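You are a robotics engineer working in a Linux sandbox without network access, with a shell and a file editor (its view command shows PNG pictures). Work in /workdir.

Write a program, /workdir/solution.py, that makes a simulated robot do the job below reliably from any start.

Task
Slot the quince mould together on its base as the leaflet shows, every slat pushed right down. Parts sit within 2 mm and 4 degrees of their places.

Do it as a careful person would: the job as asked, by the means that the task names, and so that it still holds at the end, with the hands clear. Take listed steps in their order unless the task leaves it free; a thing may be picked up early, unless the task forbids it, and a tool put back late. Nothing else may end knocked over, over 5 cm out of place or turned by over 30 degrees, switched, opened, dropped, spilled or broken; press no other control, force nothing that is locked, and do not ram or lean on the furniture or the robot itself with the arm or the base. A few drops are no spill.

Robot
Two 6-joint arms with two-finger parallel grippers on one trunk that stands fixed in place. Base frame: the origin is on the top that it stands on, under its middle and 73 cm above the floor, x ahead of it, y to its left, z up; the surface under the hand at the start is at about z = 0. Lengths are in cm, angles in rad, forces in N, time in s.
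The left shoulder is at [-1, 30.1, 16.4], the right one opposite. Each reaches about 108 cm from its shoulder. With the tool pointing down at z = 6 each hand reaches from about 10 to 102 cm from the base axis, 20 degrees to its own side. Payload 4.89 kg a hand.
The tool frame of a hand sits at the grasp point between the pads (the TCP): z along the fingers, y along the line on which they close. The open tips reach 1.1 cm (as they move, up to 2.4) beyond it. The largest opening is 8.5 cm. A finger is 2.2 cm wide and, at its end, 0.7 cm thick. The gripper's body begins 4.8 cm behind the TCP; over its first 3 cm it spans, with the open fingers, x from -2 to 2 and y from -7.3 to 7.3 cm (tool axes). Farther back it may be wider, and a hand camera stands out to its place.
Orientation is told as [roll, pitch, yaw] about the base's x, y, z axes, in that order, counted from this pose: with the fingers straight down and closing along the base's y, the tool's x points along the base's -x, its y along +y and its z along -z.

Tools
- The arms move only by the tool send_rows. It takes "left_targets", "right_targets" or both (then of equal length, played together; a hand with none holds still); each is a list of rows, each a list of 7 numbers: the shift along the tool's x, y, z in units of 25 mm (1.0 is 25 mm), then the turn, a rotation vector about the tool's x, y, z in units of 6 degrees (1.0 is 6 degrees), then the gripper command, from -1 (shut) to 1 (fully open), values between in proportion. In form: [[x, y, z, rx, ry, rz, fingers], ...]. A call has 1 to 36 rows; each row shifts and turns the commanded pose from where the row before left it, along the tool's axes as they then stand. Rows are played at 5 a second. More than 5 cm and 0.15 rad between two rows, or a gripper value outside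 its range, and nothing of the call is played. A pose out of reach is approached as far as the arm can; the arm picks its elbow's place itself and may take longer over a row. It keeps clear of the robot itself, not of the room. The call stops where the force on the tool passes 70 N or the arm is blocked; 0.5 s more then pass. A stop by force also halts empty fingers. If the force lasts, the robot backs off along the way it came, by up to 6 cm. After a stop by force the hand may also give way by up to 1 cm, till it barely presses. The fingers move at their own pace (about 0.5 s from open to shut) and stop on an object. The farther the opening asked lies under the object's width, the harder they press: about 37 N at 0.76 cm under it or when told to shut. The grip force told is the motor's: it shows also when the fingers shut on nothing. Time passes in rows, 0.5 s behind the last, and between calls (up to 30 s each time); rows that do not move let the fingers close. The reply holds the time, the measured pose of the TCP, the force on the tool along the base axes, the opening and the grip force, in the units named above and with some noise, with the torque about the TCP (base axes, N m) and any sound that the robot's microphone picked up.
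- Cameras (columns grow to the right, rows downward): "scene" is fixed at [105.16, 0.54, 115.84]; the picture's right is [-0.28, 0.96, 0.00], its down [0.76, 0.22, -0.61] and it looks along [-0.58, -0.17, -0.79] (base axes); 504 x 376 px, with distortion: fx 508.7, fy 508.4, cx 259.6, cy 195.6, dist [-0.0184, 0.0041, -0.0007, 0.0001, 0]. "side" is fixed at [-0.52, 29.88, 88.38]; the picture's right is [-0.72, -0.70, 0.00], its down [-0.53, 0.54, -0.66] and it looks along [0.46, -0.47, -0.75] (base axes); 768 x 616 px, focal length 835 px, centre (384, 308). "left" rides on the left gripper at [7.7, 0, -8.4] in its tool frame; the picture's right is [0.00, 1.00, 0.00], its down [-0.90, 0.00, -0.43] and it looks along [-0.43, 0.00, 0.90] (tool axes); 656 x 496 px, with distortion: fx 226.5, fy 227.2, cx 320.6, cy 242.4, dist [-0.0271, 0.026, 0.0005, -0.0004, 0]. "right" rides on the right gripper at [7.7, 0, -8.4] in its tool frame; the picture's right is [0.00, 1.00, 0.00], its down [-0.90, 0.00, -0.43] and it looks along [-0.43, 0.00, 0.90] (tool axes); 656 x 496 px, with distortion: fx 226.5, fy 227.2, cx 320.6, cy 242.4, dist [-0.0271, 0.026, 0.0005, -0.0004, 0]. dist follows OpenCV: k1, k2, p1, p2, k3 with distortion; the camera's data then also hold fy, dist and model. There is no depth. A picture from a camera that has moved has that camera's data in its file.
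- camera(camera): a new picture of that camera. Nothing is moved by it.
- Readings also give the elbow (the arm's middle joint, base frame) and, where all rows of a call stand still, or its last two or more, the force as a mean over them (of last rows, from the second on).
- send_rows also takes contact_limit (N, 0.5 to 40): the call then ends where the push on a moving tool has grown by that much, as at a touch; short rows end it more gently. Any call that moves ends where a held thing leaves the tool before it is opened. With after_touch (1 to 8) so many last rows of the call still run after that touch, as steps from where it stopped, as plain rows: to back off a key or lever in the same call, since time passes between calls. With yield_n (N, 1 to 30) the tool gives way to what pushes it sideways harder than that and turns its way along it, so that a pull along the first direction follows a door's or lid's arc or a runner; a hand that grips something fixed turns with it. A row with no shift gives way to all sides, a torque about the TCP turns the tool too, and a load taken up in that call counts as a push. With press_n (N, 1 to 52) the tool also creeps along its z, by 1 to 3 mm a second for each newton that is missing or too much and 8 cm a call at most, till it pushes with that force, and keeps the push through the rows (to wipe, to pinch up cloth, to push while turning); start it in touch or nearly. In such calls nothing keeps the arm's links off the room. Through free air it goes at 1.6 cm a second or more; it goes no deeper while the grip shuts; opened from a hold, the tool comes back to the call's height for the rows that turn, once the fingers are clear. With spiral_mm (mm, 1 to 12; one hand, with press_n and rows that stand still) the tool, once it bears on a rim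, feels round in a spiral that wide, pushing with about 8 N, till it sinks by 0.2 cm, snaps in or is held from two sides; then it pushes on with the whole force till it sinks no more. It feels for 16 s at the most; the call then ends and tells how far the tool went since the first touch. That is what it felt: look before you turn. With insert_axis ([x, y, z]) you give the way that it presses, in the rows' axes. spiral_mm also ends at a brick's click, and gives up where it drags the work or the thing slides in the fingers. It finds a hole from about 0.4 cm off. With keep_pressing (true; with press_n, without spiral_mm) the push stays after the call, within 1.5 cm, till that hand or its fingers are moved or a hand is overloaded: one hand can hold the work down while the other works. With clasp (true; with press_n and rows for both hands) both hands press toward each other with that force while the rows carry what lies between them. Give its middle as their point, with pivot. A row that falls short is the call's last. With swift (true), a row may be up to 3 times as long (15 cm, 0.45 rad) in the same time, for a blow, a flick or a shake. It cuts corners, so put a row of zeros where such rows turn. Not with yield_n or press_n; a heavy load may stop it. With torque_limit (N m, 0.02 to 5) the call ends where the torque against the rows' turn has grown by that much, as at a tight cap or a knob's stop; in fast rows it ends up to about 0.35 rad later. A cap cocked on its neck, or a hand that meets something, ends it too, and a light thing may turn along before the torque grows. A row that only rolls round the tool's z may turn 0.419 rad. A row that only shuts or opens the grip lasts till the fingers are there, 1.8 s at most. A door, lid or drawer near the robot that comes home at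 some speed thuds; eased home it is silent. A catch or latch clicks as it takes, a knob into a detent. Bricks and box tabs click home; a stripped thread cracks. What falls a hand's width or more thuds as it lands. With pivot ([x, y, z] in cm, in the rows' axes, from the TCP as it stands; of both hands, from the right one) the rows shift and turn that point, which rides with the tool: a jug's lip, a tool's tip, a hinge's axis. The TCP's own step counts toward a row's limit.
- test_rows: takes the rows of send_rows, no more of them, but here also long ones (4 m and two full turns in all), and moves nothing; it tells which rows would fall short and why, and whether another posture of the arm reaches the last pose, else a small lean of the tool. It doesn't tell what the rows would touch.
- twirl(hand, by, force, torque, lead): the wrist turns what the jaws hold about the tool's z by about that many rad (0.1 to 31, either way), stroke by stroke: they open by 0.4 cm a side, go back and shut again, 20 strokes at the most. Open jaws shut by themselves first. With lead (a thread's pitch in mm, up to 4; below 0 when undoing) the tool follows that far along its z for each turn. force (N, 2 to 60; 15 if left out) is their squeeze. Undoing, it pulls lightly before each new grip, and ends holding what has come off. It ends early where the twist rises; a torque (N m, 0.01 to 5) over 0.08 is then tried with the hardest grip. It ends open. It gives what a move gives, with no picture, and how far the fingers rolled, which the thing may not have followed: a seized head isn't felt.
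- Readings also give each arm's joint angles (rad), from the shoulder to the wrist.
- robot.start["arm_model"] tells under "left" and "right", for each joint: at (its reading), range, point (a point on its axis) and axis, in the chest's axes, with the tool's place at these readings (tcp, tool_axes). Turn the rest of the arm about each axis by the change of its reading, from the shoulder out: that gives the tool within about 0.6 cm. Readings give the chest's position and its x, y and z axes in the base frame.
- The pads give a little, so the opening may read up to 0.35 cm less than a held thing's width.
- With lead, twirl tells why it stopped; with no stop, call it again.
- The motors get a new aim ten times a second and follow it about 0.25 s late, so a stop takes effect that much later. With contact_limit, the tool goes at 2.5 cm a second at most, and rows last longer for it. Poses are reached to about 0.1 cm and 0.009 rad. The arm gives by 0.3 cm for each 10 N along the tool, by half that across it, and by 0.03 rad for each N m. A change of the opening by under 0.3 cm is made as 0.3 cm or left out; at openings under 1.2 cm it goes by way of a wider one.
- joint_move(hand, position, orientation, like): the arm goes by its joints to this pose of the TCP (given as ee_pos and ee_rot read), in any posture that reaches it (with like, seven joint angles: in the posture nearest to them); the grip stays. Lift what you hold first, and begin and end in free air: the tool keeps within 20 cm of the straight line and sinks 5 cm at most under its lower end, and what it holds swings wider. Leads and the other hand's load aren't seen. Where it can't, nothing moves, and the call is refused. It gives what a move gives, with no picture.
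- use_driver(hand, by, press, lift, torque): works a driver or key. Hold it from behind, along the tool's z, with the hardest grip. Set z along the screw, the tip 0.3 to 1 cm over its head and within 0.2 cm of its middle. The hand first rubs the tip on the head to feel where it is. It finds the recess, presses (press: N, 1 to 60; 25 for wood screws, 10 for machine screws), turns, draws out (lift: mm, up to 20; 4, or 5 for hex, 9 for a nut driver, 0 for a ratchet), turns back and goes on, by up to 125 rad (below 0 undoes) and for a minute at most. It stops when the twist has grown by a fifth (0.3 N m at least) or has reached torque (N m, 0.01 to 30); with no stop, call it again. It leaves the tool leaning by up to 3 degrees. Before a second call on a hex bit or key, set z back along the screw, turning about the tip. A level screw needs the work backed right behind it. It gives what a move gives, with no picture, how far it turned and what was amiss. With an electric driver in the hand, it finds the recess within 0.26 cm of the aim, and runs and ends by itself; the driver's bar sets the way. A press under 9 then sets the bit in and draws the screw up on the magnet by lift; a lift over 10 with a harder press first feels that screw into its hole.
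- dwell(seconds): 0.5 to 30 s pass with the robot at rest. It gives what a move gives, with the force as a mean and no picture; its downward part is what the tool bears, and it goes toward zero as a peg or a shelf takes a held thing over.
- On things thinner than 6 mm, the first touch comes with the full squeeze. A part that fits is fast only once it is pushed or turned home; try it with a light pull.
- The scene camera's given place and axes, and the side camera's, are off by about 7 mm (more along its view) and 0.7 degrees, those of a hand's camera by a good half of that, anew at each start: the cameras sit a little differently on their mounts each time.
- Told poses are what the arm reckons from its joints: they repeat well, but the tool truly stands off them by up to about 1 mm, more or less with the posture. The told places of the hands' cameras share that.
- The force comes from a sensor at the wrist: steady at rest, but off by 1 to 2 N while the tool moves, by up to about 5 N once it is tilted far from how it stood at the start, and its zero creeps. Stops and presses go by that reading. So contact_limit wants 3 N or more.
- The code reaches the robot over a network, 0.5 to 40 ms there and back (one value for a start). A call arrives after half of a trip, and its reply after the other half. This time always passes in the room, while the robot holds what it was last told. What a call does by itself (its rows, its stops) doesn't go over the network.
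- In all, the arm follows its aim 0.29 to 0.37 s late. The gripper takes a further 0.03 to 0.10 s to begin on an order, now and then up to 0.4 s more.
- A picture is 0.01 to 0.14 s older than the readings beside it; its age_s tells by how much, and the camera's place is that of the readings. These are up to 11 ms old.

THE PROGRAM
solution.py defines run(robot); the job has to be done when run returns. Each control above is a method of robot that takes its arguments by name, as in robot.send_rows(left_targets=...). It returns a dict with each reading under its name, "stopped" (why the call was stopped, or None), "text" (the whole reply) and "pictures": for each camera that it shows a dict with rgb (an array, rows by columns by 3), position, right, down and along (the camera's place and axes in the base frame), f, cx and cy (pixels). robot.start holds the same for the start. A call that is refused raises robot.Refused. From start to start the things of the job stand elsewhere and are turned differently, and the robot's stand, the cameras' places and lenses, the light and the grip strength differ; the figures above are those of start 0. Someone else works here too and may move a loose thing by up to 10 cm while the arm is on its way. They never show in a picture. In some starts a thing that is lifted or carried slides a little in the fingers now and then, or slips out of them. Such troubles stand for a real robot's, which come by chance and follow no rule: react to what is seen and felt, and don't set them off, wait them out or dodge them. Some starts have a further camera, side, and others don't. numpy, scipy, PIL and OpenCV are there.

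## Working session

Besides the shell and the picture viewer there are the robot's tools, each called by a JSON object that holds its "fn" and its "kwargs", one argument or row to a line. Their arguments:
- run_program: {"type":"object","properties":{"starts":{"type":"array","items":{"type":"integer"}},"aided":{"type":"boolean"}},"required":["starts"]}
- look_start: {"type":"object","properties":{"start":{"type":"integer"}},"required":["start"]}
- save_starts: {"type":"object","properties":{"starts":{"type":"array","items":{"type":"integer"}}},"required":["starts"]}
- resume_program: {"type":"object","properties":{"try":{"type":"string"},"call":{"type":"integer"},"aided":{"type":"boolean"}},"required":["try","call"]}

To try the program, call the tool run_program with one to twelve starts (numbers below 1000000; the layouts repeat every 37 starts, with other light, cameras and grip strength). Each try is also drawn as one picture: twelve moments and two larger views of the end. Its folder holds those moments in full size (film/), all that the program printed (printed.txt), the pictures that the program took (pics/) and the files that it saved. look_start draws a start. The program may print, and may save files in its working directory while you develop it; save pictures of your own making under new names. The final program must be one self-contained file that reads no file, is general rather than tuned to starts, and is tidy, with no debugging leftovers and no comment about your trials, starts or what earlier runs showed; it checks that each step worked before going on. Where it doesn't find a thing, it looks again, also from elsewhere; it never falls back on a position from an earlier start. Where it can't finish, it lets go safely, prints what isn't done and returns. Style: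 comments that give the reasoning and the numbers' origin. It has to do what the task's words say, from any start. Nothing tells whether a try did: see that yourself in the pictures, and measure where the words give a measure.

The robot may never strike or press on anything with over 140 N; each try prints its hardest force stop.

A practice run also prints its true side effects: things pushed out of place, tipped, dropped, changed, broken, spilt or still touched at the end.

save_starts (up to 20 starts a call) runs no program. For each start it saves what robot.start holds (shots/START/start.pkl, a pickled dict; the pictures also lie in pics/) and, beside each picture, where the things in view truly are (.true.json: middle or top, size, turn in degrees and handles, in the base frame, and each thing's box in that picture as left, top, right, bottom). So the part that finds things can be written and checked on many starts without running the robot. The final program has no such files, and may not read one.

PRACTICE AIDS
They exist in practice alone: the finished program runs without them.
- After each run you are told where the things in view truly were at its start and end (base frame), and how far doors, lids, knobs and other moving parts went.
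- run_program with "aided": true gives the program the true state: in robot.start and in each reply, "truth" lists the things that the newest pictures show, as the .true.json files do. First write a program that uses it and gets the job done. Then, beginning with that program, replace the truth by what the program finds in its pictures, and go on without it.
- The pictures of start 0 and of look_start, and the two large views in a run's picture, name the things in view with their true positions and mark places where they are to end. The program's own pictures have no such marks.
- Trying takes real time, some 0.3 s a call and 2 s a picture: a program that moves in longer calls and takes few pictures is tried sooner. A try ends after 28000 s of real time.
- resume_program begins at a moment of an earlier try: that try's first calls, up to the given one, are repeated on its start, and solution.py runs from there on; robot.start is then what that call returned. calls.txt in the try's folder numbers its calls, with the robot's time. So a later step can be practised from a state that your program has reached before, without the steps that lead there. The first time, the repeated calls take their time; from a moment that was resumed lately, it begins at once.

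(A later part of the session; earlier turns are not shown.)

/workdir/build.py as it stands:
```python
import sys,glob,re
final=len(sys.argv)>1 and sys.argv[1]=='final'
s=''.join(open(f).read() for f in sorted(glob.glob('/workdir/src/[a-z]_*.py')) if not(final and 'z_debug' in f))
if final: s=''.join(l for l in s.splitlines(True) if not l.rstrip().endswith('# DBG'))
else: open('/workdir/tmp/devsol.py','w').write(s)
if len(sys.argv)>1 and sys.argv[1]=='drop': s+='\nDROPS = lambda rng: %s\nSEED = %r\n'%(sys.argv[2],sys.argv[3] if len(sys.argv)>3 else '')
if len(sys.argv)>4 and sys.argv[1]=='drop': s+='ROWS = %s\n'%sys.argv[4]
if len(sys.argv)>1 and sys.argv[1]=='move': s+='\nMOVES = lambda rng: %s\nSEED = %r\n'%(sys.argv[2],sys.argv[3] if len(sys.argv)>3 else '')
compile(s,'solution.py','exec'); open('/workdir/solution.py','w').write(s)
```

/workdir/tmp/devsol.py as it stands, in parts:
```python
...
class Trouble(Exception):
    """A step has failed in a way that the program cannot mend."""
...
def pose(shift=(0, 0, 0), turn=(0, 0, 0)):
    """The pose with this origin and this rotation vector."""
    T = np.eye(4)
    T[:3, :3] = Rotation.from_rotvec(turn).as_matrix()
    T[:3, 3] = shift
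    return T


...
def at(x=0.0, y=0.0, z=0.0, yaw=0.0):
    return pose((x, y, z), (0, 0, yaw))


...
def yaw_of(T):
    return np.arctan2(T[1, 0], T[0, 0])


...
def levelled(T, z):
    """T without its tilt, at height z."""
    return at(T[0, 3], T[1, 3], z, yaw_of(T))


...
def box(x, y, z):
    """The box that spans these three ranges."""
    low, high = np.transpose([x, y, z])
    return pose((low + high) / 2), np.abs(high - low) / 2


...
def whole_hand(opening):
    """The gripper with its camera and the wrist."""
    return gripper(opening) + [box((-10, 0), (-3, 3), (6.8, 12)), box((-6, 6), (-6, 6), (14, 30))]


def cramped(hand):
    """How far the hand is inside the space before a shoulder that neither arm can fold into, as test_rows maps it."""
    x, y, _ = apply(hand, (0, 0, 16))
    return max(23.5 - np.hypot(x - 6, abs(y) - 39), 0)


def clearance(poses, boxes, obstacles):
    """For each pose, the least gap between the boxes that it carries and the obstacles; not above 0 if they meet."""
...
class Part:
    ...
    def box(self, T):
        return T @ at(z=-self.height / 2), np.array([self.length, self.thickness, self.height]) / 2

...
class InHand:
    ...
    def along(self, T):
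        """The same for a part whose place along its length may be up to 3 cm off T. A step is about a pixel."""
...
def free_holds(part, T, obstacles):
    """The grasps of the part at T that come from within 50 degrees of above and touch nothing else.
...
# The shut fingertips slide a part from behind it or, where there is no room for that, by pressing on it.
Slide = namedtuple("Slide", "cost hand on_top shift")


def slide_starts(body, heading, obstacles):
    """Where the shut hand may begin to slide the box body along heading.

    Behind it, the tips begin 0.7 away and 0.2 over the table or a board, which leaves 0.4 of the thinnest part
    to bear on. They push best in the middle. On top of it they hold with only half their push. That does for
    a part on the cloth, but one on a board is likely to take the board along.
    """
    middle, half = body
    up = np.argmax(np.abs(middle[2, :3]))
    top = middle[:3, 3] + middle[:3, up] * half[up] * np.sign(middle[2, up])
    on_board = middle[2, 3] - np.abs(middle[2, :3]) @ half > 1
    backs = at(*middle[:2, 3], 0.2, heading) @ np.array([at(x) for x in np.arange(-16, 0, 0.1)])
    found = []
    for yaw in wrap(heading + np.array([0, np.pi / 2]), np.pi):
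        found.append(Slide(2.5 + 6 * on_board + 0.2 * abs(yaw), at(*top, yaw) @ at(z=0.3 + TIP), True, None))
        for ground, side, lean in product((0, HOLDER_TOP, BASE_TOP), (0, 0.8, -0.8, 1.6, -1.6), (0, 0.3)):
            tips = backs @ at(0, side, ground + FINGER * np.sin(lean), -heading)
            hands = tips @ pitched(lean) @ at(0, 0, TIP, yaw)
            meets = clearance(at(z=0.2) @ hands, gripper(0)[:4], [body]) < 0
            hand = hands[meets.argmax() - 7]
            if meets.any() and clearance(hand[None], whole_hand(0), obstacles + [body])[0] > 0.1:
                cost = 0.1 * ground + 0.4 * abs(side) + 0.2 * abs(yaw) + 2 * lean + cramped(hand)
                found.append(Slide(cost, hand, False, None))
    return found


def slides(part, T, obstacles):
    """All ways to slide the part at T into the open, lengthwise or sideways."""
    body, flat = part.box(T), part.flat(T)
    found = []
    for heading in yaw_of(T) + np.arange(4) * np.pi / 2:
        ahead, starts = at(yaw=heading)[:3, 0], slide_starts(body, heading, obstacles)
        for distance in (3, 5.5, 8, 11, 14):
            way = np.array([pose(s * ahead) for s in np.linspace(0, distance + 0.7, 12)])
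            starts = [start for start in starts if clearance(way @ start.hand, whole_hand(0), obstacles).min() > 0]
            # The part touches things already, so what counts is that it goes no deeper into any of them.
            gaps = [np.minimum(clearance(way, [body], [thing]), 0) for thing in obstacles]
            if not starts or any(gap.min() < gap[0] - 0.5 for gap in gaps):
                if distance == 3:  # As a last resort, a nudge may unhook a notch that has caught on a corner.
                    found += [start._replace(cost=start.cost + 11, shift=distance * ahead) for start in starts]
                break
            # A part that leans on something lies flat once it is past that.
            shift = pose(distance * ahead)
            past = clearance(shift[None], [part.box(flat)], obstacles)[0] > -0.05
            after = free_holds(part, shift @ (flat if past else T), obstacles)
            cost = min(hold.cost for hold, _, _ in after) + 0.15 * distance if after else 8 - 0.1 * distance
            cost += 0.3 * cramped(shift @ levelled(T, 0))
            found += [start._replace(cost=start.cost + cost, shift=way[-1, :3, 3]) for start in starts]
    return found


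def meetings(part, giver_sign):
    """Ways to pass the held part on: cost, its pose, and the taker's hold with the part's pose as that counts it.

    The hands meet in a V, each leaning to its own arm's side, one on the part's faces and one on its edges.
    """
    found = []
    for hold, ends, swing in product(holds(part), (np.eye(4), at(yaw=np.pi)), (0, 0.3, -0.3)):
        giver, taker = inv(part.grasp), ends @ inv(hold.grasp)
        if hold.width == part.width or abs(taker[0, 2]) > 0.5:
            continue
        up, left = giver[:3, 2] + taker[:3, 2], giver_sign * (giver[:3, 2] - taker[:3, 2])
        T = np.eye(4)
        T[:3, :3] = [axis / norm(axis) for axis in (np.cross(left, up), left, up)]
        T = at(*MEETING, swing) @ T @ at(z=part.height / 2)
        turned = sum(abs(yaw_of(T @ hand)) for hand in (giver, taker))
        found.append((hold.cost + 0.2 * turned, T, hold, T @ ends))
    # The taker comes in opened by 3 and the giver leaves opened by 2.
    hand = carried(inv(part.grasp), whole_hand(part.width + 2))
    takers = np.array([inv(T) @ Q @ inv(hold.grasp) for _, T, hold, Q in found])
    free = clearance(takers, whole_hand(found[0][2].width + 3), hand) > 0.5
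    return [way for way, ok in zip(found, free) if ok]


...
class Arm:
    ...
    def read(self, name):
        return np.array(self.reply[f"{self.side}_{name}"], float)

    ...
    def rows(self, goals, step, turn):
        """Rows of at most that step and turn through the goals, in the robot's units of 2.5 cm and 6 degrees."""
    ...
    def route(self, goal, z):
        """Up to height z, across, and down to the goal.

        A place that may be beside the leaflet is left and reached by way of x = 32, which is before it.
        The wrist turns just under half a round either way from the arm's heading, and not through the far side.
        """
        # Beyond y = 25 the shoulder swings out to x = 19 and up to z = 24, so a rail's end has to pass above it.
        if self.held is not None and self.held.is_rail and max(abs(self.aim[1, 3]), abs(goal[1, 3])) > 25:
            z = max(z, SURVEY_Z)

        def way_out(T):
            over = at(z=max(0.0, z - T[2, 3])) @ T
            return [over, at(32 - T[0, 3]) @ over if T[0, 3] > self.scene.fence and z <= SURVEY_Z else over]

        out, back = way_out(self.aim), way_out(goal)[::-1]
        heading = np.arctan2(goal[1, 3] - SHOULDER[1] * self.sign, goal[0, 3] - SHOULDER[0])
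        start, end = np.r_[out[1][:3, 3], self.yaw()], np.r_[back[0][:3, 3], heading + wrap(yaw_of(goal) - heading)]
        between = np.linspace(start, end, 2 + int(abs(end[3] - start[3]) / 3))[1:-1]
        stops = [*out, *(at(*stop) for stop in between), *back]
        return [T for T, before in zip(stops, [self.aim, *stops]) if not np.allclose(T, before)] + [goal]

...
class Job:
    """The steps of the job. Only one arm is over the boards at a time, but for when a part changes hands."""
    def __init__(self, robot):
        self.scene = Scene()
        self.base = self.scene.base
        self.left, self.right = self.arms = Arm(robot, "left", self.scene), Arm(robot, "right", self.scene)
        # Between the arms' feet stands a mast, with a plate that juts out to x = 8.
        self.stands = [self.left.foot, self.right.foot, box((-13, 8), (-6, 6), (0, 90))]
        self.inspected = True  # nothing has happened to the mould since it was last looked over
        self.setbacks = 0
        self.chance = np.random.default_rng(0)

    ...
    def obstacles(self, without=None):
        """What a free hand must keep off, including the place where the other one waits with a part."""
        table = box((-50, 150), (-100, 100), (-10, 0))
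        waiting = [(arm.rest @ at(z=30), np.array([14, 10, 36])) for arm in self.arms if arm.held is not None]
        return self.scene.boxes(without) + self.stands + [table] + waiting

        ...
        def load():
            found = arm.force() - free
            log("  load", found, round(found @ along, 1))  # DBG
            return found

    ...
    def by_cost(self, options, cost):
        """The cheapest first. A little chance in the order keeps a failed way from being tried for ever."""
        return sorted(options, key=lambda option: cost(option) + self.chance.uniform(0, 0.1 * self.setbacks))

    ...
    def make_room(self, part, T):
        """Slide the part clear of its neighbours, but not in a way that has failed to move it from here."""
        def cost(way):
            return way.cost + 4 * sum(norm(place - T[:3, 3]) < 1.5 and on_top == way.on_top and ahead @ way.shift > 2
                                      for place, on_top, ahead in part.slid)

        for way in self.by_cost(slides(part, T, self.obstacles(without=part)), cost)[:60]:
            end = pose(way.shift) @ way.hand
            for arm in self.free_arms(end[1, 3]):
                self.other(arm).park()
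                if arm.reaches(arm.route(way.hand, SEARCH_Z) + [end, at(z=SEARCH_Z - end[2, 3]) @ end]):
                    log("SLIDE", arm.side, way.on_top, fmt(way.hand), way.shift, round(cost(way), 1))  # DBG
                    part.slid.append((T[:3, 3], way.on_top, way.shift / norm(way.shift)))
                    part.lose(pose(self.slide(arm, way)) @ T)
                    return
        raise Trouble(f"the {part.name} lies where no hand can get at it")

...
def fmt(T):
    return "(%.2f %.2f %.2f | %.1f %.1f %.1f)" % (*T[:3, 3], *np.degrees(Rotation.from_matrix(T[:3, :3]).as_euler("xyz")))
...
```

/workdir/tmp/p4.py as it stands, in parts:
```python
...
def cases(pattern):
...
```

```bash
cd /workdir && cp -r src tmp/src_v8b && python3 - <<'E'
p='src/d_arm.py'; s=open(p).read()
old='''        between = np.linspace(start, end, 2 + int(abs(end[3] - start[3]) / 3))[1:-1]
'''
new='''        # Where the straight way cuts into the space before a shoulder, which ends at x = 30, it goes round that.
        detour = cramped(at(*(start + end) / 2)) > 2 + max(cramped(at(*start)), cramped(at(*end)))
        between = np.linspace(start, end, 2 + int(max(abs(end[3] - start[3]) / 3, detour)))[1:-1]
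        if detour:
            between[:, :2] = 30, min(start[1], end[1], key=abs)
'''
assert old in s; open(p,'w').write(s.replace(old,new))
E
sh tmp/mk.sh; cat tmp/mk.sh; cat res.py | head -40; python3 - <<'E'
import sys; sys.path.insert(0,'/workdir/tmp')
import pickle, numpy as np, devsol as M
from devsol import *
import glob
st=pickle.load(open(sorted(glob.glob('/workdir/shots/*/start.pkl'))[0],'rb'))
class R: start=st
j=Job(R()); a=j.right; j.scene.fence=33
a.yaw=lambda: yaw_of(a.aim)
for s,g in ((at(11,-17,17),a.rest),(a.rest,at(14,-18,17,.7)),(at(26.4,-44,8),at(25,-9,12)),(a.rest,at(19,-12,14.5)),(a.rest,at(26,-39,9)),(a.rest,at(28,-12,14.5))):
    a.aim=s; print([fmt(T) for T in a.route(g,17)])
E
```

```text
cd /workdir; cp solution.py tmp/keep_sol.py; python3 build.py final; cp solution.py tmp/cand.py; python3 build.py; cp tmp/keep_sol.py solution.py
"""python3 res.py RUN [grep]: the story of each try of a run"""
import sys,glob,re,ast
pat=sys.argv[2] if len(sys.argv)>2 else 'DELIB|SETBACK|FOUND|PICK|SLIDE|sliding|MEET|STOP|missed|pressing|dragged|both'
for d in sorted(glob.glob(f'/workdir/runs/{sys.argv[1]}*'),key=lambda d:int(d.split('start')[-1])):
    try: L=open(d+'/log.txt').read().split('\n')
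    except Exception: print(d,'no log'); continue
    print('==',d.split('/')[-1],open(d+'/printed.txt').read().strip()[-300:])
    for l in L:
        if re.search(pat,l) and not l.startswith('T '): print('  ',l[:170])
['(30.00 -17.00 23.50 | 0.0 0.0 -0.0)', '(32.00 -52.00 30.00 | 0.0 0.0 0.0)', '(52.00 -52.00 30.00 | 0.0 0.0 0.0)', '(52.00 -52.00 30.00 | 0.0 0.0 0.0)']
['(32.00 -52.00 30.00 | 0.0 0.0 0.0)', '(30.00 -18.00 23.50 | 0.0 0.0 20.1)', '(14.00 -18.00 17.00 | 0.0 0.0 40.1)', '(14.00 -18.00 17.00 | 0.0 0.0 40.1)']
['(26.40 -44.00 17.00 | 0.0 0.0 0.0)', '(25.00 -9.00 17.00 | 0.0 0.0 0.0)', '(25.00 -9.00 12.00 | 0.0 0.0 0.0)']
['(32.00 -52.00 30.00 | 0.0 0.0 0.0)', '(30.00 -12.00 23.50 | 0.0 0.0 0.0)', '(19.00 -12.00 17.00 | 0.0 0.0 0.0)', '(19.00 -12.00 14.50 | 0.0 0.0 0.0)']
['(32.00 -52.00 30.00 | 0.0 0.0 0.0)', '(26.00 -39.00 17.00 | 0.0 0.0 0.0)', '(26.00 -39.00 9.00 | 0.0 0.0 0.0)']
['(32.00 -52.00 30.00 | 0.0 0.0 0.0)', '(28.00 -12.00 17.00 | 0.0 0.0 0.0)', '(28.00 -12.00 14.50 | 0.0 0.0 0.0)']
```

```bash
cd /workdir && python3 build.py drop "{rng.choice([0,1,2]), rng.choice([3,4]), rng.choice([5,6])}" "c" "(4,11)" && tail -3 solution.py
```

```text
DROPS = lambda rng: {rng.choice([0,1,2]), rng.choice([3,4]), rng.choice([5,6])}
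SEED = 'c'
ROWS = (4,11)
```

{"fn": "run_program", "kwargs": {
  "starts": [84,90,92,79,86,101]
}}

```text
start 84: the program ran to its end; ended at 2543 s after 1061 calls; force stops 0; side effects: none; picture: runs/049_start84/film.png
truly, at the start (base frame, cm): mould base middle [22.9, -11.6, 1.3], turned -91.0 degrees; side rail middle [22.6, 21.2, 3.4], turned 0.0 degrees; middle rail middle [22.6, 16.4, 3.4], turned 0.0 degrees; side rail middle [22.6, 11.6, 3.4], turned 0.0 degrees; end slat middle [24.0, -29.8, 3.1], turned 0.0 degrees; thin slat middle [24.0, -34.6, 3.1], turned 0.0 degrees; thin slat middle [24.0, -39.4, 3.1], turned 0.0 degrees; end slat middle [24.0, -44.2, 3.1], turned 0.0 degrees; mould leaflet middle [46.1, -13.7, 13.3], turned -91.0 degrees; rail holder middle [22.6, 16.4, 0.9], turned -90.0 degrees; spinner lid middle [95.0, 3.2, 15.7], turned to -0.0 degrees (shut 0.0, open 100.0)
truly, at the end (base frame, cm): mould base middle [22.9, -11.6, 1.3], turned -91.0 degrees; side rail middle [22.6, 21.2, 3.4], turned 0.0 degrees; middle rail middle [22.9, -11.7, 4.5], turned 89.0 degrees; side rail middle [46.0, 8.2, 0.5], turned 9.0 degrees; end slat middle [24.0, -29.8, 3.1], turned 0.0 degrees; thin slat middle [24.0, -34.6, 3.1], turned 0.0 degrees; thin slat middle [24.0, -39.4, 3.1], turned 0.0 degrees; end slat middle [24.0, -44.2, 3.1], turned 0.0 degrees; mould leaflet middle [54.8, -16.2, 13.3], turned -115.0 degrees; slat holder middle [24.0, -37.0, 0.9], turned -90.0 degrees
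truly, parts that move: spinner lid turns from 0 (shut) to 100 (open) degrees: -0 at the start, -0 to -0 on the way, -0 at the end
Not done: the first side rail lies where no hand can get at it. Not in place: first side rail, second side rail, first thin slat, second thin slat, first end slat, second end slat.

start 90: the program ran to its end; ended at 944 s after 526 calls; force stops 0; side effects: none; picture: runs/049_start90/film.png
truly, at the start (base frame, cm): mould base middle [27.3, -10.9, 1.3], turned -81.0 degrees; side rail middle [27.6, 21.2, 3.4], turned 0.0 degrees; middle rail middle [27.6, 16.4, 3.4], turned 0.0 degrees; side rail middle [27.6, 11.6, 3.4], turned 0.0 degrees; end slat middle [30.0, -30.1, 3.1], turned 2.0 degrees; thin slat middle [30.1, -34.9, 3.1], turned 2.0 degrees; thin slat middle [30.3, -39.7, 3.1], turned 2.0 degrees; end slat middle [30.4, -44.5, 3.1], turned 2.0 degrees; mould leaflet middle [50.9, -11.9, 13.3], turned -91.0 degrees; slat holder middle [30.2, -37.3, 0.9], turned -88.0 degrees
truly, at the end (base frame, cm): mould base middle [27.3, -10.5, 1.3], turned -81.0 degrees; side rail middle [32.9, -9.6, 4.5], turned -81.0 degrees; middle rail middle [27.3, -10.4, 4.5], turned -81.0 degrees; side rail middle [21.8, -11.3, 4.5], turned -81.0 degrees; end slat middle [26.0, -1.2, 4.9], turned 8.0 degrees; thin slat middle [26.8, -7.4, 4.9], turned 9.0 degrees; thin slat middle [27.8, -13.5, 4.9], turned -171.0 degrees; end slat middle [28.7, -19.7, 4.9], turned 9.0 degrees; slat holder middle [30.2, -37.4, 0.9], turned -88.0 degrees

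start 92: the program ran to its end; ended at 1161 s after 657 calls; force stops 0; side effects: none; picture: runs/049_start92/film.png
truly, at the start (base frame, cm): mould base middle [27.8, -12.0, 1.3], turned -95.0 degrees; side rail middle [27.6, 21.2, 3.4], turned 0.0 degrees; middle rail middle [27.6, 16.4, 3.4], turned 0.0 degrees; side rail middle [27.6, 11.6, 3.4], turned 0.0 degrees; end slat middle [29.0, -29.8, 3.1], turned 0.0 degrees; thin slat middle [29.0, -34.6, 3.1], turned 0.0 degrees; thin slat middle [29.0, -39.4, 3.1], turned 0.0 degrees; end slat middle [29.0, -44.2, 3.1], turned 0.0 degrees; mould leaflet middle [50.5, -10.0, 13.3], turned -90.0 degrees
truly, at the end (base frame, cm): mould base middle [27.8, -12.0, 1.3], turned -95.0 degrees; side rail middle [22.2, -11.6, 4.5], turned -95.0 degrees; middle rail middle [27.8, -12.1, 4.5], turned 85.0 degrees; side rail middle [33.4, -12.6, 4.5], turned 85.0 degrees; end slat middle [27.0, -21.4, 4.9], turned -5.0 degrees; thin slat middle [27.5, -15.2, 4.9], turned -5.0 degrees; thin slat middle [28.1, -9.0, 4.9], turned -5.0 degrees; end slat middle [28.6, -2.8, 4.9], turned -5.0 degrees; slat holder middle [29.0, -37.0, 0.9], turned -90.0 degrees

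start 79: the program ran to its end; ended at 875 s after 476 calls; force stops 0; side effects: none; picture: runs/049_start79/film.png
truly, at the start (base frame, cm): mould base middle [34.2, -10.3, 1.3], turned -104.0 degrees; side rail middle [37.6, 21.2, 3.4], turned 0.0 degrees; middle rail middle [37.6, 16.4, 3.4], turned 0.0 degrees; side rail middle [37.6, 11.6, 3.4], turned 0.0 degrees; end slat middle [38.7, -30.2, 3.1], turned -2.0 degrees; thin slat middle [38.5, -35.0, 3.1], turned -2.0 degrees; thin slat middle [38.3, -39.8, 3.1], turned -2.0 degrees; end slat middle [38.1, -44.6, 3.1], turned -2.0 degrees; mould leaflet middle [60.5, -10.0, 13.3], turned -90.0 degrees; rail holder middle [37.6, 16.4, 0.9], turned -90.0 degrees; slat holder middle [38.4, -37.4, 0.9], turned -92.0 degrees
truly, at the end (base frame, cm): mould base middle [34.2, -10.3, 1.3], turned -104.0 degrees; side rail middle [28.7, -9.0, 4.5], turned 76.0 degrees; middle rail middle [34.1, -10.4, 4.5], turned 76.0 degrees; side rail middle [39.5, -11.8, 4.5], turned 76.0 degrees; end slat middle [31.8, -19.4, 4.9], turned -15.0 degrees; thin slat middle [33.4, -13.4, 4.9], turned -14.0 degrees; thin slat middle [34.9, -7.4, 4.9], turned -14.0 degrees; end slat middle [36.4, -1.3, 4.9], turned -15.0 degrees; slat holder middle [38.4, -37.5, 0.9], turned -92.0 degrees

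start 86: the program ran to its end; ended at 618 s after 357 calls; force stops 0; side effects: none; picture: runs/049_start86/film.png
truly, at the start (base frame, cm): mould base middle [34.9, -8.6, 1.3], turned 53.0 degrees; side rail middle [37.6, 21.2, 3.4], turned 0.0 degrees; middle rail middle [37.6, 16.4, 3.4], turned 0.0 degrees; side rail middle [37.6, 11.6, 3.4], turned 0.0 degrees; end slat middle [38.6, -28.6, 3.1], turned -2.0 degrees; thin slat middle [38.4, -33.4, 3.1], turned -2.0 degrees; thin slat middle [38.2, -38.2, 3.1], turned -2.0 degrees; end slat middle [38.0, -43.0, 3.1], turned -2.0 degrees; mould leaflet middle [60.5, -10.0, 13.3], turned -90.0 degrees; slat holder middle [38.3, -35.8, 0.9], turned -92.0 degrees; rail holder middle [37.6, 16.4, 0.9], turned -90.0 degrees
truly, at the end (base frame, cm): mould base middle [34.9, -8.6, 1.3], turned 53.0 degrees; side rail middle [30.4, -5.3, 4.5], turned 53.0 degrees; middle rail middle [34.9, -8.7, 4.5], turned 53.0 degrees; side rail middle [39.4, -12.0, 4.5], turned 53.0 degrees; end slat middle [29.3, -16.1, 4.9], turned -37.0 degrees; thin slat middle [33.1, -11.1, 4.9], turned -37.0 degrees; thin slat middle [36.7, -6.2, 4.9], turned -37.0 degrees; end slat middle [40.5, -1.2, 4.9], turned -37.0 degrees; slat holder middle [38.3, -35.7, 0.9], turned -92.0 degrees

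start 101: the program ran to its end; ended at 696 s after 397 calls; force stops 0; side effects: none; picture: runs/049_start101/film.png
truly, at the start (base frame, cm): mould base middle [31.7, -10.2, 1.3], turned -102.0 degrees; side rail middle [32.6, 21.2, 3.4], turned 0.0 degrees; middle rail middle [32.6, 16.4, 3.4], turned 0.0 degrees; side rail middle [32.6, 11.6, 3.4], turned 0.0 degrees; end slat middle [33.9, -29.0, 3.1], turned -3.0 degrees; thin slat middle [33.7, -33.8, 3.1], turned -3.0 degrees; thin slat middle [33.5, -38.6, 3.1], turned -3.0 degrees; end slat middle [33.3, -43.4, 3.1], turned -3.0 degrees; mould leaflet middle [56.2, -10.1, 13.3], turned -89.0 degrees; rail holder middle [32.6, 16.4, 0.9], turned -90.0 degrees; slat holder middle [33.6, -36.2, 0.9], turned -93.0 degrees
truly, at the end (base frame, cm): mould base middle [31.7, -10.2, 1.3], turned -102.0 degrees; side rail middle [26.2, -9.1, 4.5], turned 78.0 degrees; middle rail middle [31.7, -10.3, 4.5], turned 78.0 degrees; side rail middle [37.2, -11.4, 4.5], turned 78.0 degrees; end slat middle [29.8, -19.4, 4.9], turned -12.0 degrees; thin slat middle [31.1, -13.3, 4.9], turned -11.0 degrees; thin slat middle [32.3, -7.2, 4.9], turned -11.0 degrees; end slat middle [33.5, -1.2, 4.9], turned -12.0 degrees; slat holder middle [33.6, -36.2, 0.9], turned -93.0 degrees
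```

```bash
cd /workdir && grep -H leant runs/049_*/log.txt | head -5; grep -E "^(FOUND|SLIDE|PICK|DELIB|MEET|  sliding|SETBACK|leaflet|STOP)" runs/049_start84/log.txt | uniq | cut -c1-160 | head -130
```

```text
leaflet 36.92700000000001 -33.779680000000056 5.036899999999703
leaflet 36.69700000000001 -35.573 6.109599999999699
DELIBERATE DROP at row 7 of 16
STOP 110.7 deliberate
SETBACK Setback('the first side rail slipped out of the fingers')
leaflet 37.23722223434975 -25.3667020859347 6.2725131664413425
FOUND first side rail [24, 25, 26, 27, 28, 29] (20.73 5.45 0.50 | -90.0 0.0 0.9) 0.22
SLIDE left True (20.73 5.45 3.70 | 0.0 0.0 0.9) [3.7   0.057 0.   ] 10.2
  sliding True [-1.2  1.5  5.6]
  sliding True [-1.   0.6  3.4]
  sliding True [-0.5  1.1  3. ]
leaflet 37.09755827598782 -33.392921095472616 6.1012137537359585
FOUND first side rail [31, 32, 33, 34, 35, 36] (24.47 5.48 0.50 | -90.0 0.0 0.9) 0.226
SLIDE left True (24.47 5.48 3.70 | 0.0 0.0 0.9) [-3.7   -0.055  0.   ] 10.2
  sliding True [0.3 0.7 2.9]
  sliding True [ 1.2 -0.6  1.9]
  sliding True [1.2 0.4 1.8]
leaflet 37.20107143817873 -29.391945398841884 6.040649147538961
FOUND first side rail [38, 39, 40, 41, 42, 43] (20.75 5.42 0.50 | -90.0 0.0 0.9) 0.227
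SLIDE left False (34.05 5.63 2.60 | 0.0 0.0 0.9) [-3.    -0.047  0.   ] 11.0
  sliding True [ 0.6  0.3 -0.3]
  sliding True [ 0.2 -0.5 -0.4]
leaflet 37.26608151875407 -34.01587669108569 5.990028980349333
FOUND first side rail [45, 46, 47, 48, 49, 50] (18.42 5.33 0.50 | 90.0 0.0 -178.9) 0.218
SLIDE left False (31.72 5.58 2.60 | 0.0 0.0 1.1) [-11.698  -0.221  -0.   ] 6.9
  sliding True [ 0.3  0.  -0.4]
  sliding True [ 0.3 -0.3 -0.2]
  sliding False [ 0.1 -0.4 -0.3]
leaflet 37.305161732224946 -15.214140910874661 5.987892207138689
FOUND first side rail [52, 53, 54, 55, 56, 57] (15.23 5.23 0.50 | -90.0 0.0 1.4) 0.205
SLIDE left False (28.52 5.55 2.60 | 0.0 0.0 1.4) [-8.697 -0.211  0.   ] 7.2
  sliding False [ 0.2 -0.1 -0.2]
leaflet 37.27499280181542 -15.206803221250073 6.130262407217913
FOUND first side rail [59, 60, 61, 62, 63, 64] (15.21 5.23 0.50 | 90.0 0.0 -178.8) 0.214
SLIDE left True (15.21 5.23 3.70 | 0.0 0.0 -88.8) [8.698 0.188 0.   ] 10.0
  sliding True [-0.7  0.4  2.3]
  sliding True [-1.1  1.1  2.5]
  sliding True [-1.7  0.6  3. ]
  sliding True [-1.6  0.2  2.5]
  sliding True [-2.2  1.7  5.9]
  sliding True [-1.5  0.1  2.7]
leaflet 37.15551141971453 -33.48876540503538 6.054511855490944
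FOUND first side rail [66, 67, 68, 69, 70, 71] (23.87 5.40 0.50 | -90.0 0.0 1.2) 0.229
SLIDE left True (23.87 5.40 3.70 | 0.0 0.0 1.2) [2.999 0.065 0.   ] 13.5
  sliding True [-1.   1.2  5.8]
  sliding True [-2.2 -0.3  3.5]
  sliding True [-1.9 -0.4  3.3]
leaflet 38.006217620367465 -33.56473731861512 5.807905250436841
FOUND first side rail [73, 74, 75, 76, 77, 78] (26.75 5.44 0.50 | -90.0 0.0 1.1) 0.192
SLIDE left True (26.75 5.44 3.70 | 0.0 0.0 1.1) [-6.199 -0.116  0.   ] 10.0
  sliding True [1.1 0.4 2.3]
  sliding True [ 1.2 -0.4  2.5]
  sliding True [ 1.5 -0.1  2.9]
  sliding True [1.  0.9 2.6]
  sliding True [1.4 0.3 2.7]
leaflet 38.40954076113019 -15.92003015461303 5.889553201331736
FOUND first side rail [80, 81, 82, 83, 84, 85] (20.57 5.34 0.50 | 90.0 0.0 -178.9) 0.221
SLIDE left True (20.57 5.34 3.70 | 0.0 0.0 -88.9) [-2.999 -0.057 -0.   ] 13.8
  sliding True [1.5 0.2 2. ]
  sliding True [ 1.6 -0.3  2. ]
  sliding True [1.9 0.  1.8]
leaflet 37.7765055564012 -34.02328623951855 5.777110239163751
FOUND first side rail [87, 88, 89, 90, 91, 92] (17.65 5.26 0.50 | 90.0 0.0 -178.9) 0.22
SLIDE left True (17.65 5.26 3.70 | 0.0 0.0 -88.9) [6.199 0.118 0.   ] 10.3
  sliding True [0.1 0.5 3. ]
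  sliding True [-1.3  0.   3.1]
  sliding True [-0.6  0.9  5.6]
  sliding True [-1.6 -0.2  3.7]
  sliding True [-1.4 -0.2  3.4]
leaflet 37.99221604309575 -33.888023476840196 5.823725332646946
FOUND first side rail [94, 95, 96, 97, 98, 99] (23.79 5.35 0.50 | 90.0 0.0 -178.9) 0.227
SLIDE left True (23.79 5.35 3.70 | 0.0 0.0 1.1) [-3.699 -0.07  -0.   ] 14.2
  sliding True [1.4 0.4 2.3]
  sliding True [-0.4  1.7  5.6]
  sliding True [-0.1  1.4  5.4]
leaflet 38.488097786083735 -15.797410838521518 5.9702706319911965
FOUND first side rail [101, 102, 103, 104, 105, 106] (20.05 5.24 0.50 | -90.0 0.0 1.1) 0.214
SLIDE left True (20.05 5.24 3.70 | 0.0 0.0 1.1) [3.699 0.071 0.   ] 14.2
  sliding True [-1.5 -0.1  2.7]
  sliding True [-2.4  0.9  6. ]
  sliding True [-1.5  0.2  3. ]
leaflet 37.99468763751096 -33.64474499168632 5.795234755554052
FOUND first side rail [108, 109, 110, 111, 112, 113] (23.71 5.27 0.50 | -90.0 0.0 1.1) 0.227
SLIDE left True (23.71 5.27 3.70 | 0.0 0.0 1.1) [2.999 0.06  0.   ] 17.5
  sliding True [-1.5  1.5  5.4]
  sliding True [-1.6  0.1  3.5]
  sliding True [-1.4  0.   2.8]
leaflet 37.878806192835285 -33.69046301018488 5.909536989814917
FOUND first side rail [115, 116, 117, 118, 119, 120] (26.59 5.31 0.50 | 90.0 0.0 -178.8) 0.199
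SLIDE left True (26.59 5.31 3.70 | 0.0 0.0 1.2) [2.999 0.063 0.   ] 13.5
  sliding True [-2.2  0.5  3.5]
  sliding True [-2.3 -0.3  2.9]
leaflet 38.47232600351005 -34.307939267607786 -7.177609781304614
FOUND first side rail [122, 123, 124, 125, 126, 127] (29.24 5.36 0.50 | -90.0 0.0 1.0) 0.18
SLIDE left True (29.24 5.36 3.70 | 0.0 0.0 1.0) [-8.699 -0.146  0.   ] 9.7
  sliding True [ 1.6 -0.5  4.4]
  sliding True [ 1.4 -0.2  2.4]
  sliding True [1.3 0.2 2.4]
  sliding True [1.6 0.  2.5]
  sliding True [ 1.1 -0.4  2.3]
  sliding True [0.7 1.  5.6]
leaflet 39.9978952309486 -15.754702389921729 3.8709388622972973
FOUND first side rail [129, 130, 131, 132, 133, 134] (20.56 5.24 0.50 | -90.0 0.0 1.0) 0.212
SLIDE left False (33.86 5.46 2.60 | 0.0 0.0 1.0) [-3.   -0.05  0.  ] 15.0
  sliding True [ 0.2 -0.1  0. ]
  sliding True [0.4 0.  0.1]
  sliding True [ 0.4 -0.2  0. ]
leaflet 37.90464253115676 -34.55577921500116 -14.097060045220854
FOUND first side rail [136, 137, 138, 139, 140, 141] (18.25 5.18 0.50 | -90.0 0.0 1.1) 0.214
SLIDE left True (18.25 5.18 3.70 | 0.0 0.0 -88.9) [-3.699 -0.068  0.   ] 10.5
  sliding True [1.2 0.7 2.6]
  sliding True [1.4 0.3 2.4]
  sliding True [1.  0.5 2.7]
leaflet 40.01994398419616 -14.749415541494564 4.721799881162202
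FOUND first side rail [143, 144, 145, 146, 147, 148] (15.18 5.21 0.50 | 90.0 0.0 -179.1) 0.205
SLIDE left False (28.17 5.41 2.60 | 0.0 0.0 -89.1) [-11.699  -0.175  -0.   ] 11.2
  sliding False [ 0.3 -0.3 -0.1]
leaflet 39.9796651677494 -15.126795517251804 4.747612942571711
FOUND first side rail [150, 151, 152, 153, 154, 155] (15.12 5.32 0.50 | -90.0 0.0 0.8) 0.207
SLIDE left True (15.12 5.32 3.70 | 0.0 0.0 -89.2) [8.699 0.124 0.   ] 14.0
  sliding True [-0.9 -0.7  2.7]
  sliding True [-0.7 -0.8  2.8]
  sliding True [-0.8  0.8  3.5]
  sliding True [-0.8 -0.1  3.2]
  sliding True [-1.1  0.2  3. ]
  sliding True [-0.6  0.1  3.4]
leaflet 38.367516615509594 -34.264275121889405 -8.841620236276382
FOUND first side rail [157, 158, 159, 160, 161, 162] (23.21 5.44 0.50 | -90.0 0.0 0.9) 0.232
SLIDE left True (23.21 5.44 3.70 | 0.0 0.0 0.9) [-3.7   -0.059  0.   ] 18.2
  sliding True [0.1 0.1 3. ]
```

View /workdir/runs/049_start84/film.png

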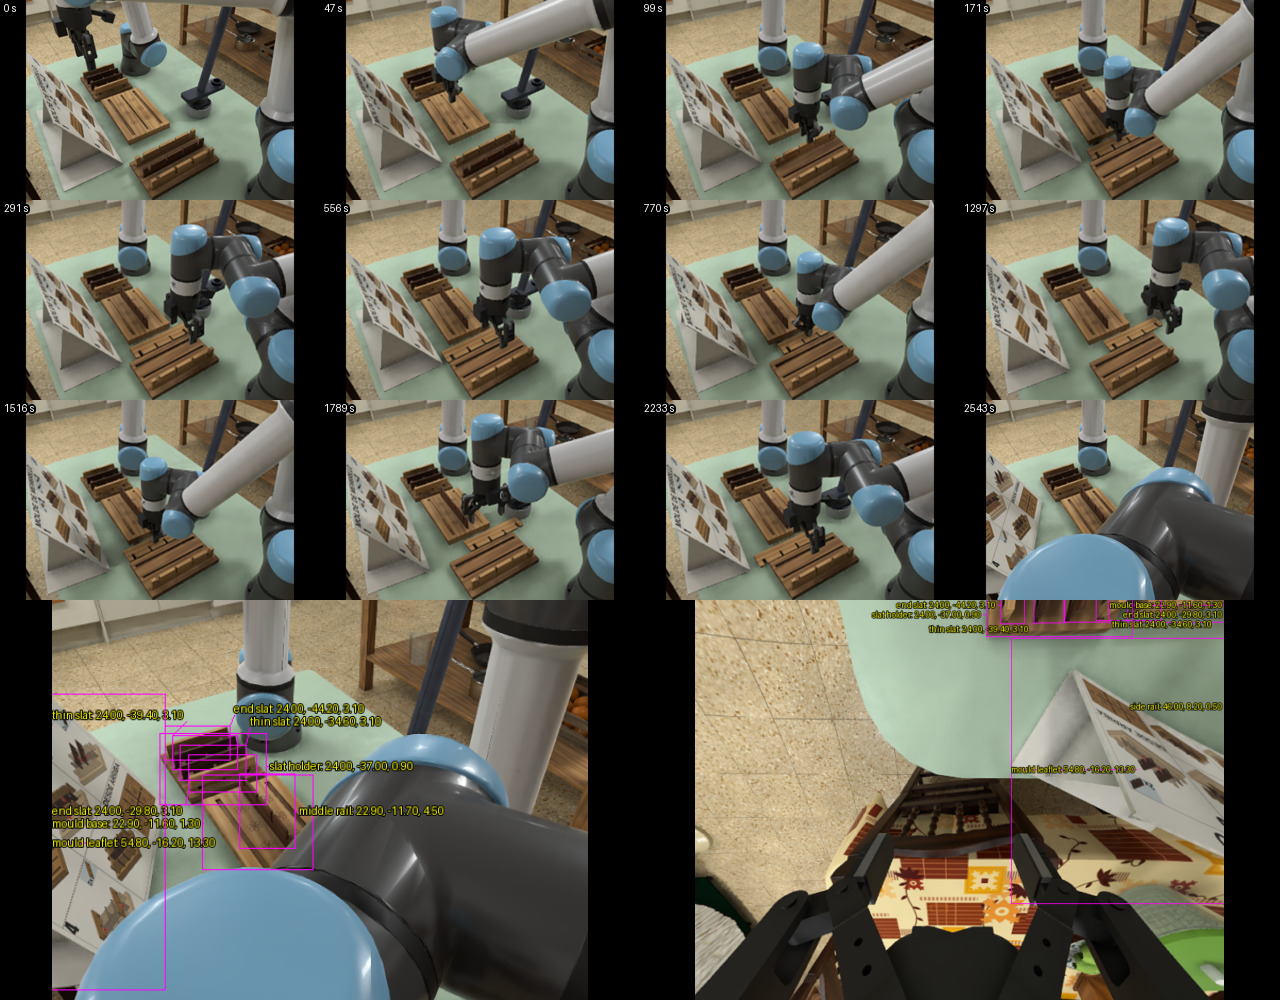

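```bash
cd /workdir && cp -r src tmp/src_v8c && cp tmp/devsol.py tmp/dev_v8c.py && python3 - <<'E'
p='src/c_find.py'; s=open(p).read()
a=s.index('def slides(part, T, obstacles):'); b=s.index('def meetings(')
new='''def slides(part, T, obstacles, shunned):
    """All ways to slide the part at T into the open, lengthwise or sideways. None ends against a shunned thing."""
    body, flat = part.box(T), part.flat(T)
    found = []
    for heading in yaw_of(T) + np.arange(4) * np.pi / 2:
        ahead, starts = at(yaw=heading)[:3, 0], slide_starts(body, heading, obstacles)
        for distance in (1, 3, 5.5, 8, 11, 14):
            way = np.array([pose(s * ahead) for s in np.linspace(0, distance + RUN_UP, 12)])
            shift = pose(distance * ahead)
            if clearance(shift[None], [body], shunned)[0] < 0:
                continue
            starts = [start for start in starts if clearance(way @ start.hand, whole_hand(0), obstacles).min() > 0]
            # The part touches things already, so what counts is that it goes no deeper into any of them.
            gaps = [np.minimum(clearance(way, [body], [thing]), 0) for thing in obstacles]
            if not starts or any(gap.min() < gap[0] - 0.5 for gap in gaps):
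                if distance == 3:  # As a last resort, a nudge may unhook a notch that has caught on a corner.
                    found += [start._replace(cost=start.cost + 11, shift=distance * ahead) for start in starts]
                continue
            # A part that leans on something lies flat once it is past that.
            past = clearance(shift[None], [part.box(flat)], obstacles)[0] > -0.05
            after = free_holds(part, shift @ (flat if past else T), obstacles)
            # Where no grasp is free even then, a long slide at least changes most.
            cost = min(hold.cost for hold, _, _ in after) + 0.15 * distance if after else 7 + 3 / distance
            cost += 0.3 * cramped(shift @ levelled(T, 0))
            found += [Slide(start.cost + cost, start.hand, start.on_top, (distance + RUN_UP * (not start.on_top)) * ahead)
                      for start in starts]
    return found


'''
s=s[:a]+new+s[b:]
s=s.replace('''Slide = namedtuple("Slide", "cost hand on_top shift")
''','''Slide = namedtuple("Slide", "cost hand on_top shift")
RUN_UP = 0.7  # how far behind the part they begin
''')
s=s.replace('''    Behind it, the tips begin 0.7 away and 0.2 over the table or a board, which leaves 0.4 of the thinnest part
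    to bear on. They push best in the middle. On top of it they hold with only half their push. That does for
    a part on the cloth, but one on a board is likely to take the board along.''','''    Behind it, the tips stay 0.2 over the table or a board, which leaves 0.4 of the thinnest part to bear on.
    They push best in the middle. On top of it they hold with only half their push. That does for a part on
    the cloth, but one on a board is likely to take the board along.''')
s=s.replace("hand = hands[meets.argmax() - 7]","hand = hands[meets.argmax() - round(RUN_UP / 0.1)]")
open(p,'w').write(s)
p='src/e_task.py'; s=open(p).read()
old='''        # Between the arms' feet stands a mast, with a plate that juts out to x = 8.
        self.stands = [self.left.foot, self.right.foot, box((-13, 8), (-6, 6), (0, 90))]
'''
new='''        # Between the arms' feet stands a mast. Its foot ends at x = 4, and a plate above that juts out to x = 8.
        self.stands = [self.left.foot, self.right.foot, box((-13, 4), (-6, 6), (0, 3)), box((-13, 8), (-6, 6), (3, 90))]
'''
assert old in s; s=s.replace(old,new)
old='''        for way in self.by_cost(slides(part, T, self.obstacles(without=part)), cost)[:60]:
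'''
new='''        if len(part.slid) >= 10:
            raise Trouble(f"the {part.name} did not come free")
        ways = slides(part, T, self.obstacles(without=part), self.scene.leaflet + self.stands)
        for way in self.by_cost(ways, cost)[:60]:
'''
assert old in s; s=s.replace(old,new)
open(p,'w').write(s)
E
sh tmp/mk.sh; awk 'length>120{print FILENAME": "FNR}' tmp/cand.py
cat > tmp/p5.py <<'E'
# old against new planner on the logged situations
import sys,re,glob,pickle,time,numpy as np
sys.path.insert(0,'/workdir/tmp')
import p4, devsol as N, dev_v8c as O
from devsol import *
from multiprocessing import Pool
def show(W):
    seen=set(); rows=[]
    for w in sorted(W,key=lambda w:w.cost):
        key=(w.on_top,tuple(w.shift.round(0)))
        if key in seen: continue
        seen.add(key); rows.append('%s%s c%.1f'%('top' if w.on_top else '',w.shift[:2].round(0),w.cost))
    return ' ; '.join(rows[:4])
C=[c for pat in sys.argv[1:] for c in p4.cases(pat)]
def one(k):
    run,part,T,obs,l,v=C[k]
    new=obs[:-2]+[box((-13,4),(-6,6),(0,3)),box((-13,8),(-6,6),(3,90))]
    t=time.time(); W=N.slides(part,T,new+obs[-1:],new[:1]+new[-4:]); t=time.time()-t
    return '%s %s %s (%.0fs)\n   old %s\n   new %s'%(run,part.name,v[:4].round(1),t,show(O.slides(part,T,obs)),show(W))
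with Pool(4) as p:
    for r in p.imap(one,range(len(C))): print(r,flush=True)
E
nproc; timeout 560 python3 tmp/p5.py '049_start84' 2>&1 | head -36
```

```text
tmp/cand.py: 1035
2
049_start84 first side rail [ 20.7   5.4   0.5 -90. ] (6s)
   old top[4. 0.] c10.2 ; [-3. -0.] c11.0 ; top[-3. -0.] c13.8
   new [-4. -0.] c8.0 ; [-2. -0.] c10.0 ; top[3. 0.] c10.5 ; top[-3. -0.] c10.8
049_start84 first side rail [ 24.5   5.5   0.5 -90. ] (5s)
   old top[-4. -0.] c10.2 ; top[3. 0.] c13.5
   new top[-5. -0.] c10.0 ; top[-8. -0.] c10.2 ; top[-3. -0.] c10.5 ; top[-1. -0.] c12.5
049_start84 first side rail [ 20.8   5.4   0.5 -90. ] (7s)
   old top[4. 0.] c10.2 ; [-3. -0.] c11.0 ; top[-3. -0.] c13.8
   new [-4. -0.] c8.0 ; [-2. -0.] c10.0 ; top[3. 0.] c10.5 ; top[-3. -0.] c10.8
049_start84 first side rail [18.4  5.3  0.5 90. ] (6s)
   old [-12.  -0.] c6.9 ; [-15.  -0.] c6.9 ; [-9. -0.] c7.2 ; [-6. -0.] c7.5
   new [-2. -0.] c10.0 ; top[5. 0.] c10.0 ; top[3. 0.] c10.5 ; top[1. 0.] c12.5
049_start84 first side rail [ 15.2   5.2   0.5 -90. ] (5s)
   old [-9. -0.] c7.2 ; [-12.  -0.] c7.2 ; [-6. -0.] c7.5 ; [-15.  -0.] c7.5
   new top[8. 0.] c10.2 ; top[5. 0.] c10.4 ; top[3. 0.] c10.8 ; top[1. 0.] c12.8
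049_start84 first side rail [15.2  5.2  0.5 90. ] (5s)
   old [-9. -0.] c7.2 ; [-12.  -0.] c7.2 ; [-6. -0.] c7.5 ; [-15.  -0.] c7.5
   new top[8. 0.] c10.2 ; top[5. 0.] c10.4 ; top[3. 0.] c10.8 ; top[1. 0.] c12.8
049_start84 first side rail [ 23.9   5.4   0.5 -90. ] (5s)
   old top[-4. -0.] c10.2 ; top[3. 0.] c13.5
   new top[-8. -0.] c10.2 ; top[-5. -0.] c10.4 ; top[-3. -0.] c10.5 ; top[-1. -0.] c12.5
049_start84 first side rail [ 26.8   5.4   0.5 -90. ] (5s)
   old top[-6. -0.] c10.0 ; top[-4. -0.] c10.2 ; top[3. 0.] c13.5
   new top[-8. -0.] c9.9 ; top[-5. -0.] c10.0 ; top[-11.  -0.] c10.1 ; top[-3. -0.] c10.5
049_start84 first side rail [20.6  5.3  0.5 90. ] (6s)
   old top[4. 0.] c10.2 ; [-3. -0.] c11.0 ; top[-3. -0.] c13.8
   new [-4. -0.] c8.0 ; [-2. -0.] c10.0 ; top[3. 0.] c10.5 ; top[-3. -0.] c10.8
049_start84 first side rail [17.6  5.3  0.5 90. ] (6s)
   old [-12.  -0.] c6.9 ; [-15.  -0.] c6.9 ; [-9. -0.] c7.2 ; [-6. -0.] c7.5
   new [-2. -0.] c10.0 ; top[5. 0.] c10.4 ; top[3. 0.] c10.8 ; top[-1. -0.] c12.8
049_start84 first side rail [23.8  5.4  0.5 90. ] (5s)
   old top[-4. -0.] c10.2 ; top[3. 0.] c13.5
   new top[-8. -0.] c10.2 ; top[-5. -0.] c10.4 ; top[-3. -0.] c10.5 ; top[-1. -0.] c12.5
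049_start84 first side rail [ 20.    5.2   0.5 -90. ] (6s)
   old top[4. 0.] c10.2 ; [-3. -0.] c11.0 ; top[-3. -0.] c13.8
   new [-4. -0.] c8.0 ; [-2. -0.] c10.0 ; top[3. 0.] c10.5 ; top[-3. -0.] c10.8
```

```bash
cd /workdir && cat > tmp/p6.py <<'E'
import sys,numpy as np
sys.path.insert(0,'/workdir/tmp')
import p4
from devsol import *
run,part,T,obs,l,v=next(p4.cases('049_start84'))
new=obs[:-2]+[box((-13,4),(-6,6),(0,3)),box((-13,8),(-6,6),(3,90))]+obs[-1:]
print(v,[ (np.round(b[0][:3,3],1),np.round(b[1],1)) for b in obs[:4]])
for dy in (0.5,0,-0.3,-0.6,-0.9,-1.2):
    row=[]
    for dx in (-4.5,-3,-1.5,0,1.5,3):
        H=free_holds(part,at(dx,dy)@T,new)
        if H:
            h,Q,o=min(H,key=lambda h:h[0].cost); row.append('%.1f %s'%(h.cost,fmt(Q@inv(h.grasp))))
        else: row.append('-')
    print(dy,round(clearance(at(0,dy)[None],[part.box(T)],obs[1:3])[0],2),row)
E
python3 tmp/p6.py
```

```text
[ 20.73   5.45   0.5  -90.     0.     0.9 ] [(array([ 49.6, -10. ,   8.8]), array([10, 24, 16])), (array([ 22.8, -11.6,   0. ]), array([13. ,  8.5,  2.6])), (array([22.6, 16.4,  0. ]), array([12.7,  7.2,  1.8])), (array([ 23.9, -37.2,   0. ]), array([8.7, 9.6, 1.8]))]
0.5 0.51 ['-', '-', '-', '-', '-', '-']
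0 1.01 ['-', '-', '-', '-', '-', '-']
-0.3 0.96 ['-', '-', '-', '-', '-', '-']
-0.6 0.66 ['2.4 (10.64 4.76 2.36 | 0.0 -17.2 -179.1)', '2.4 (11.04 4.74 2.36 | 0.0 -17.2 -179.1)', '2.4 (12.54 4.74 2.36 | 0.0 -17.2 -179.1)', '-', '-', '-']
-0.9 0.36 ['2.4 (10.64 4.46 2.36 | 0.0 -17.2 -179.1)', '2.4 (11.04 4.44 2.36 | 0.0 -17.2 -179.1)', '2.4 (12.54 4.44 2.36 | 0.0 -17.2 -179.1)', '-', '-', '-']
-1.2 0.06 ['1.9 (10.64 4.16 2.36 | 0.0 -17.2 -179.1)', '1.9 (11.04 4.14 2.36 | 0.0 -17.2 -179.1)', '1.9 (12.54 4.14 2.36 | 0.0 -17.2 -179.1)', '-', '-', '-']
```

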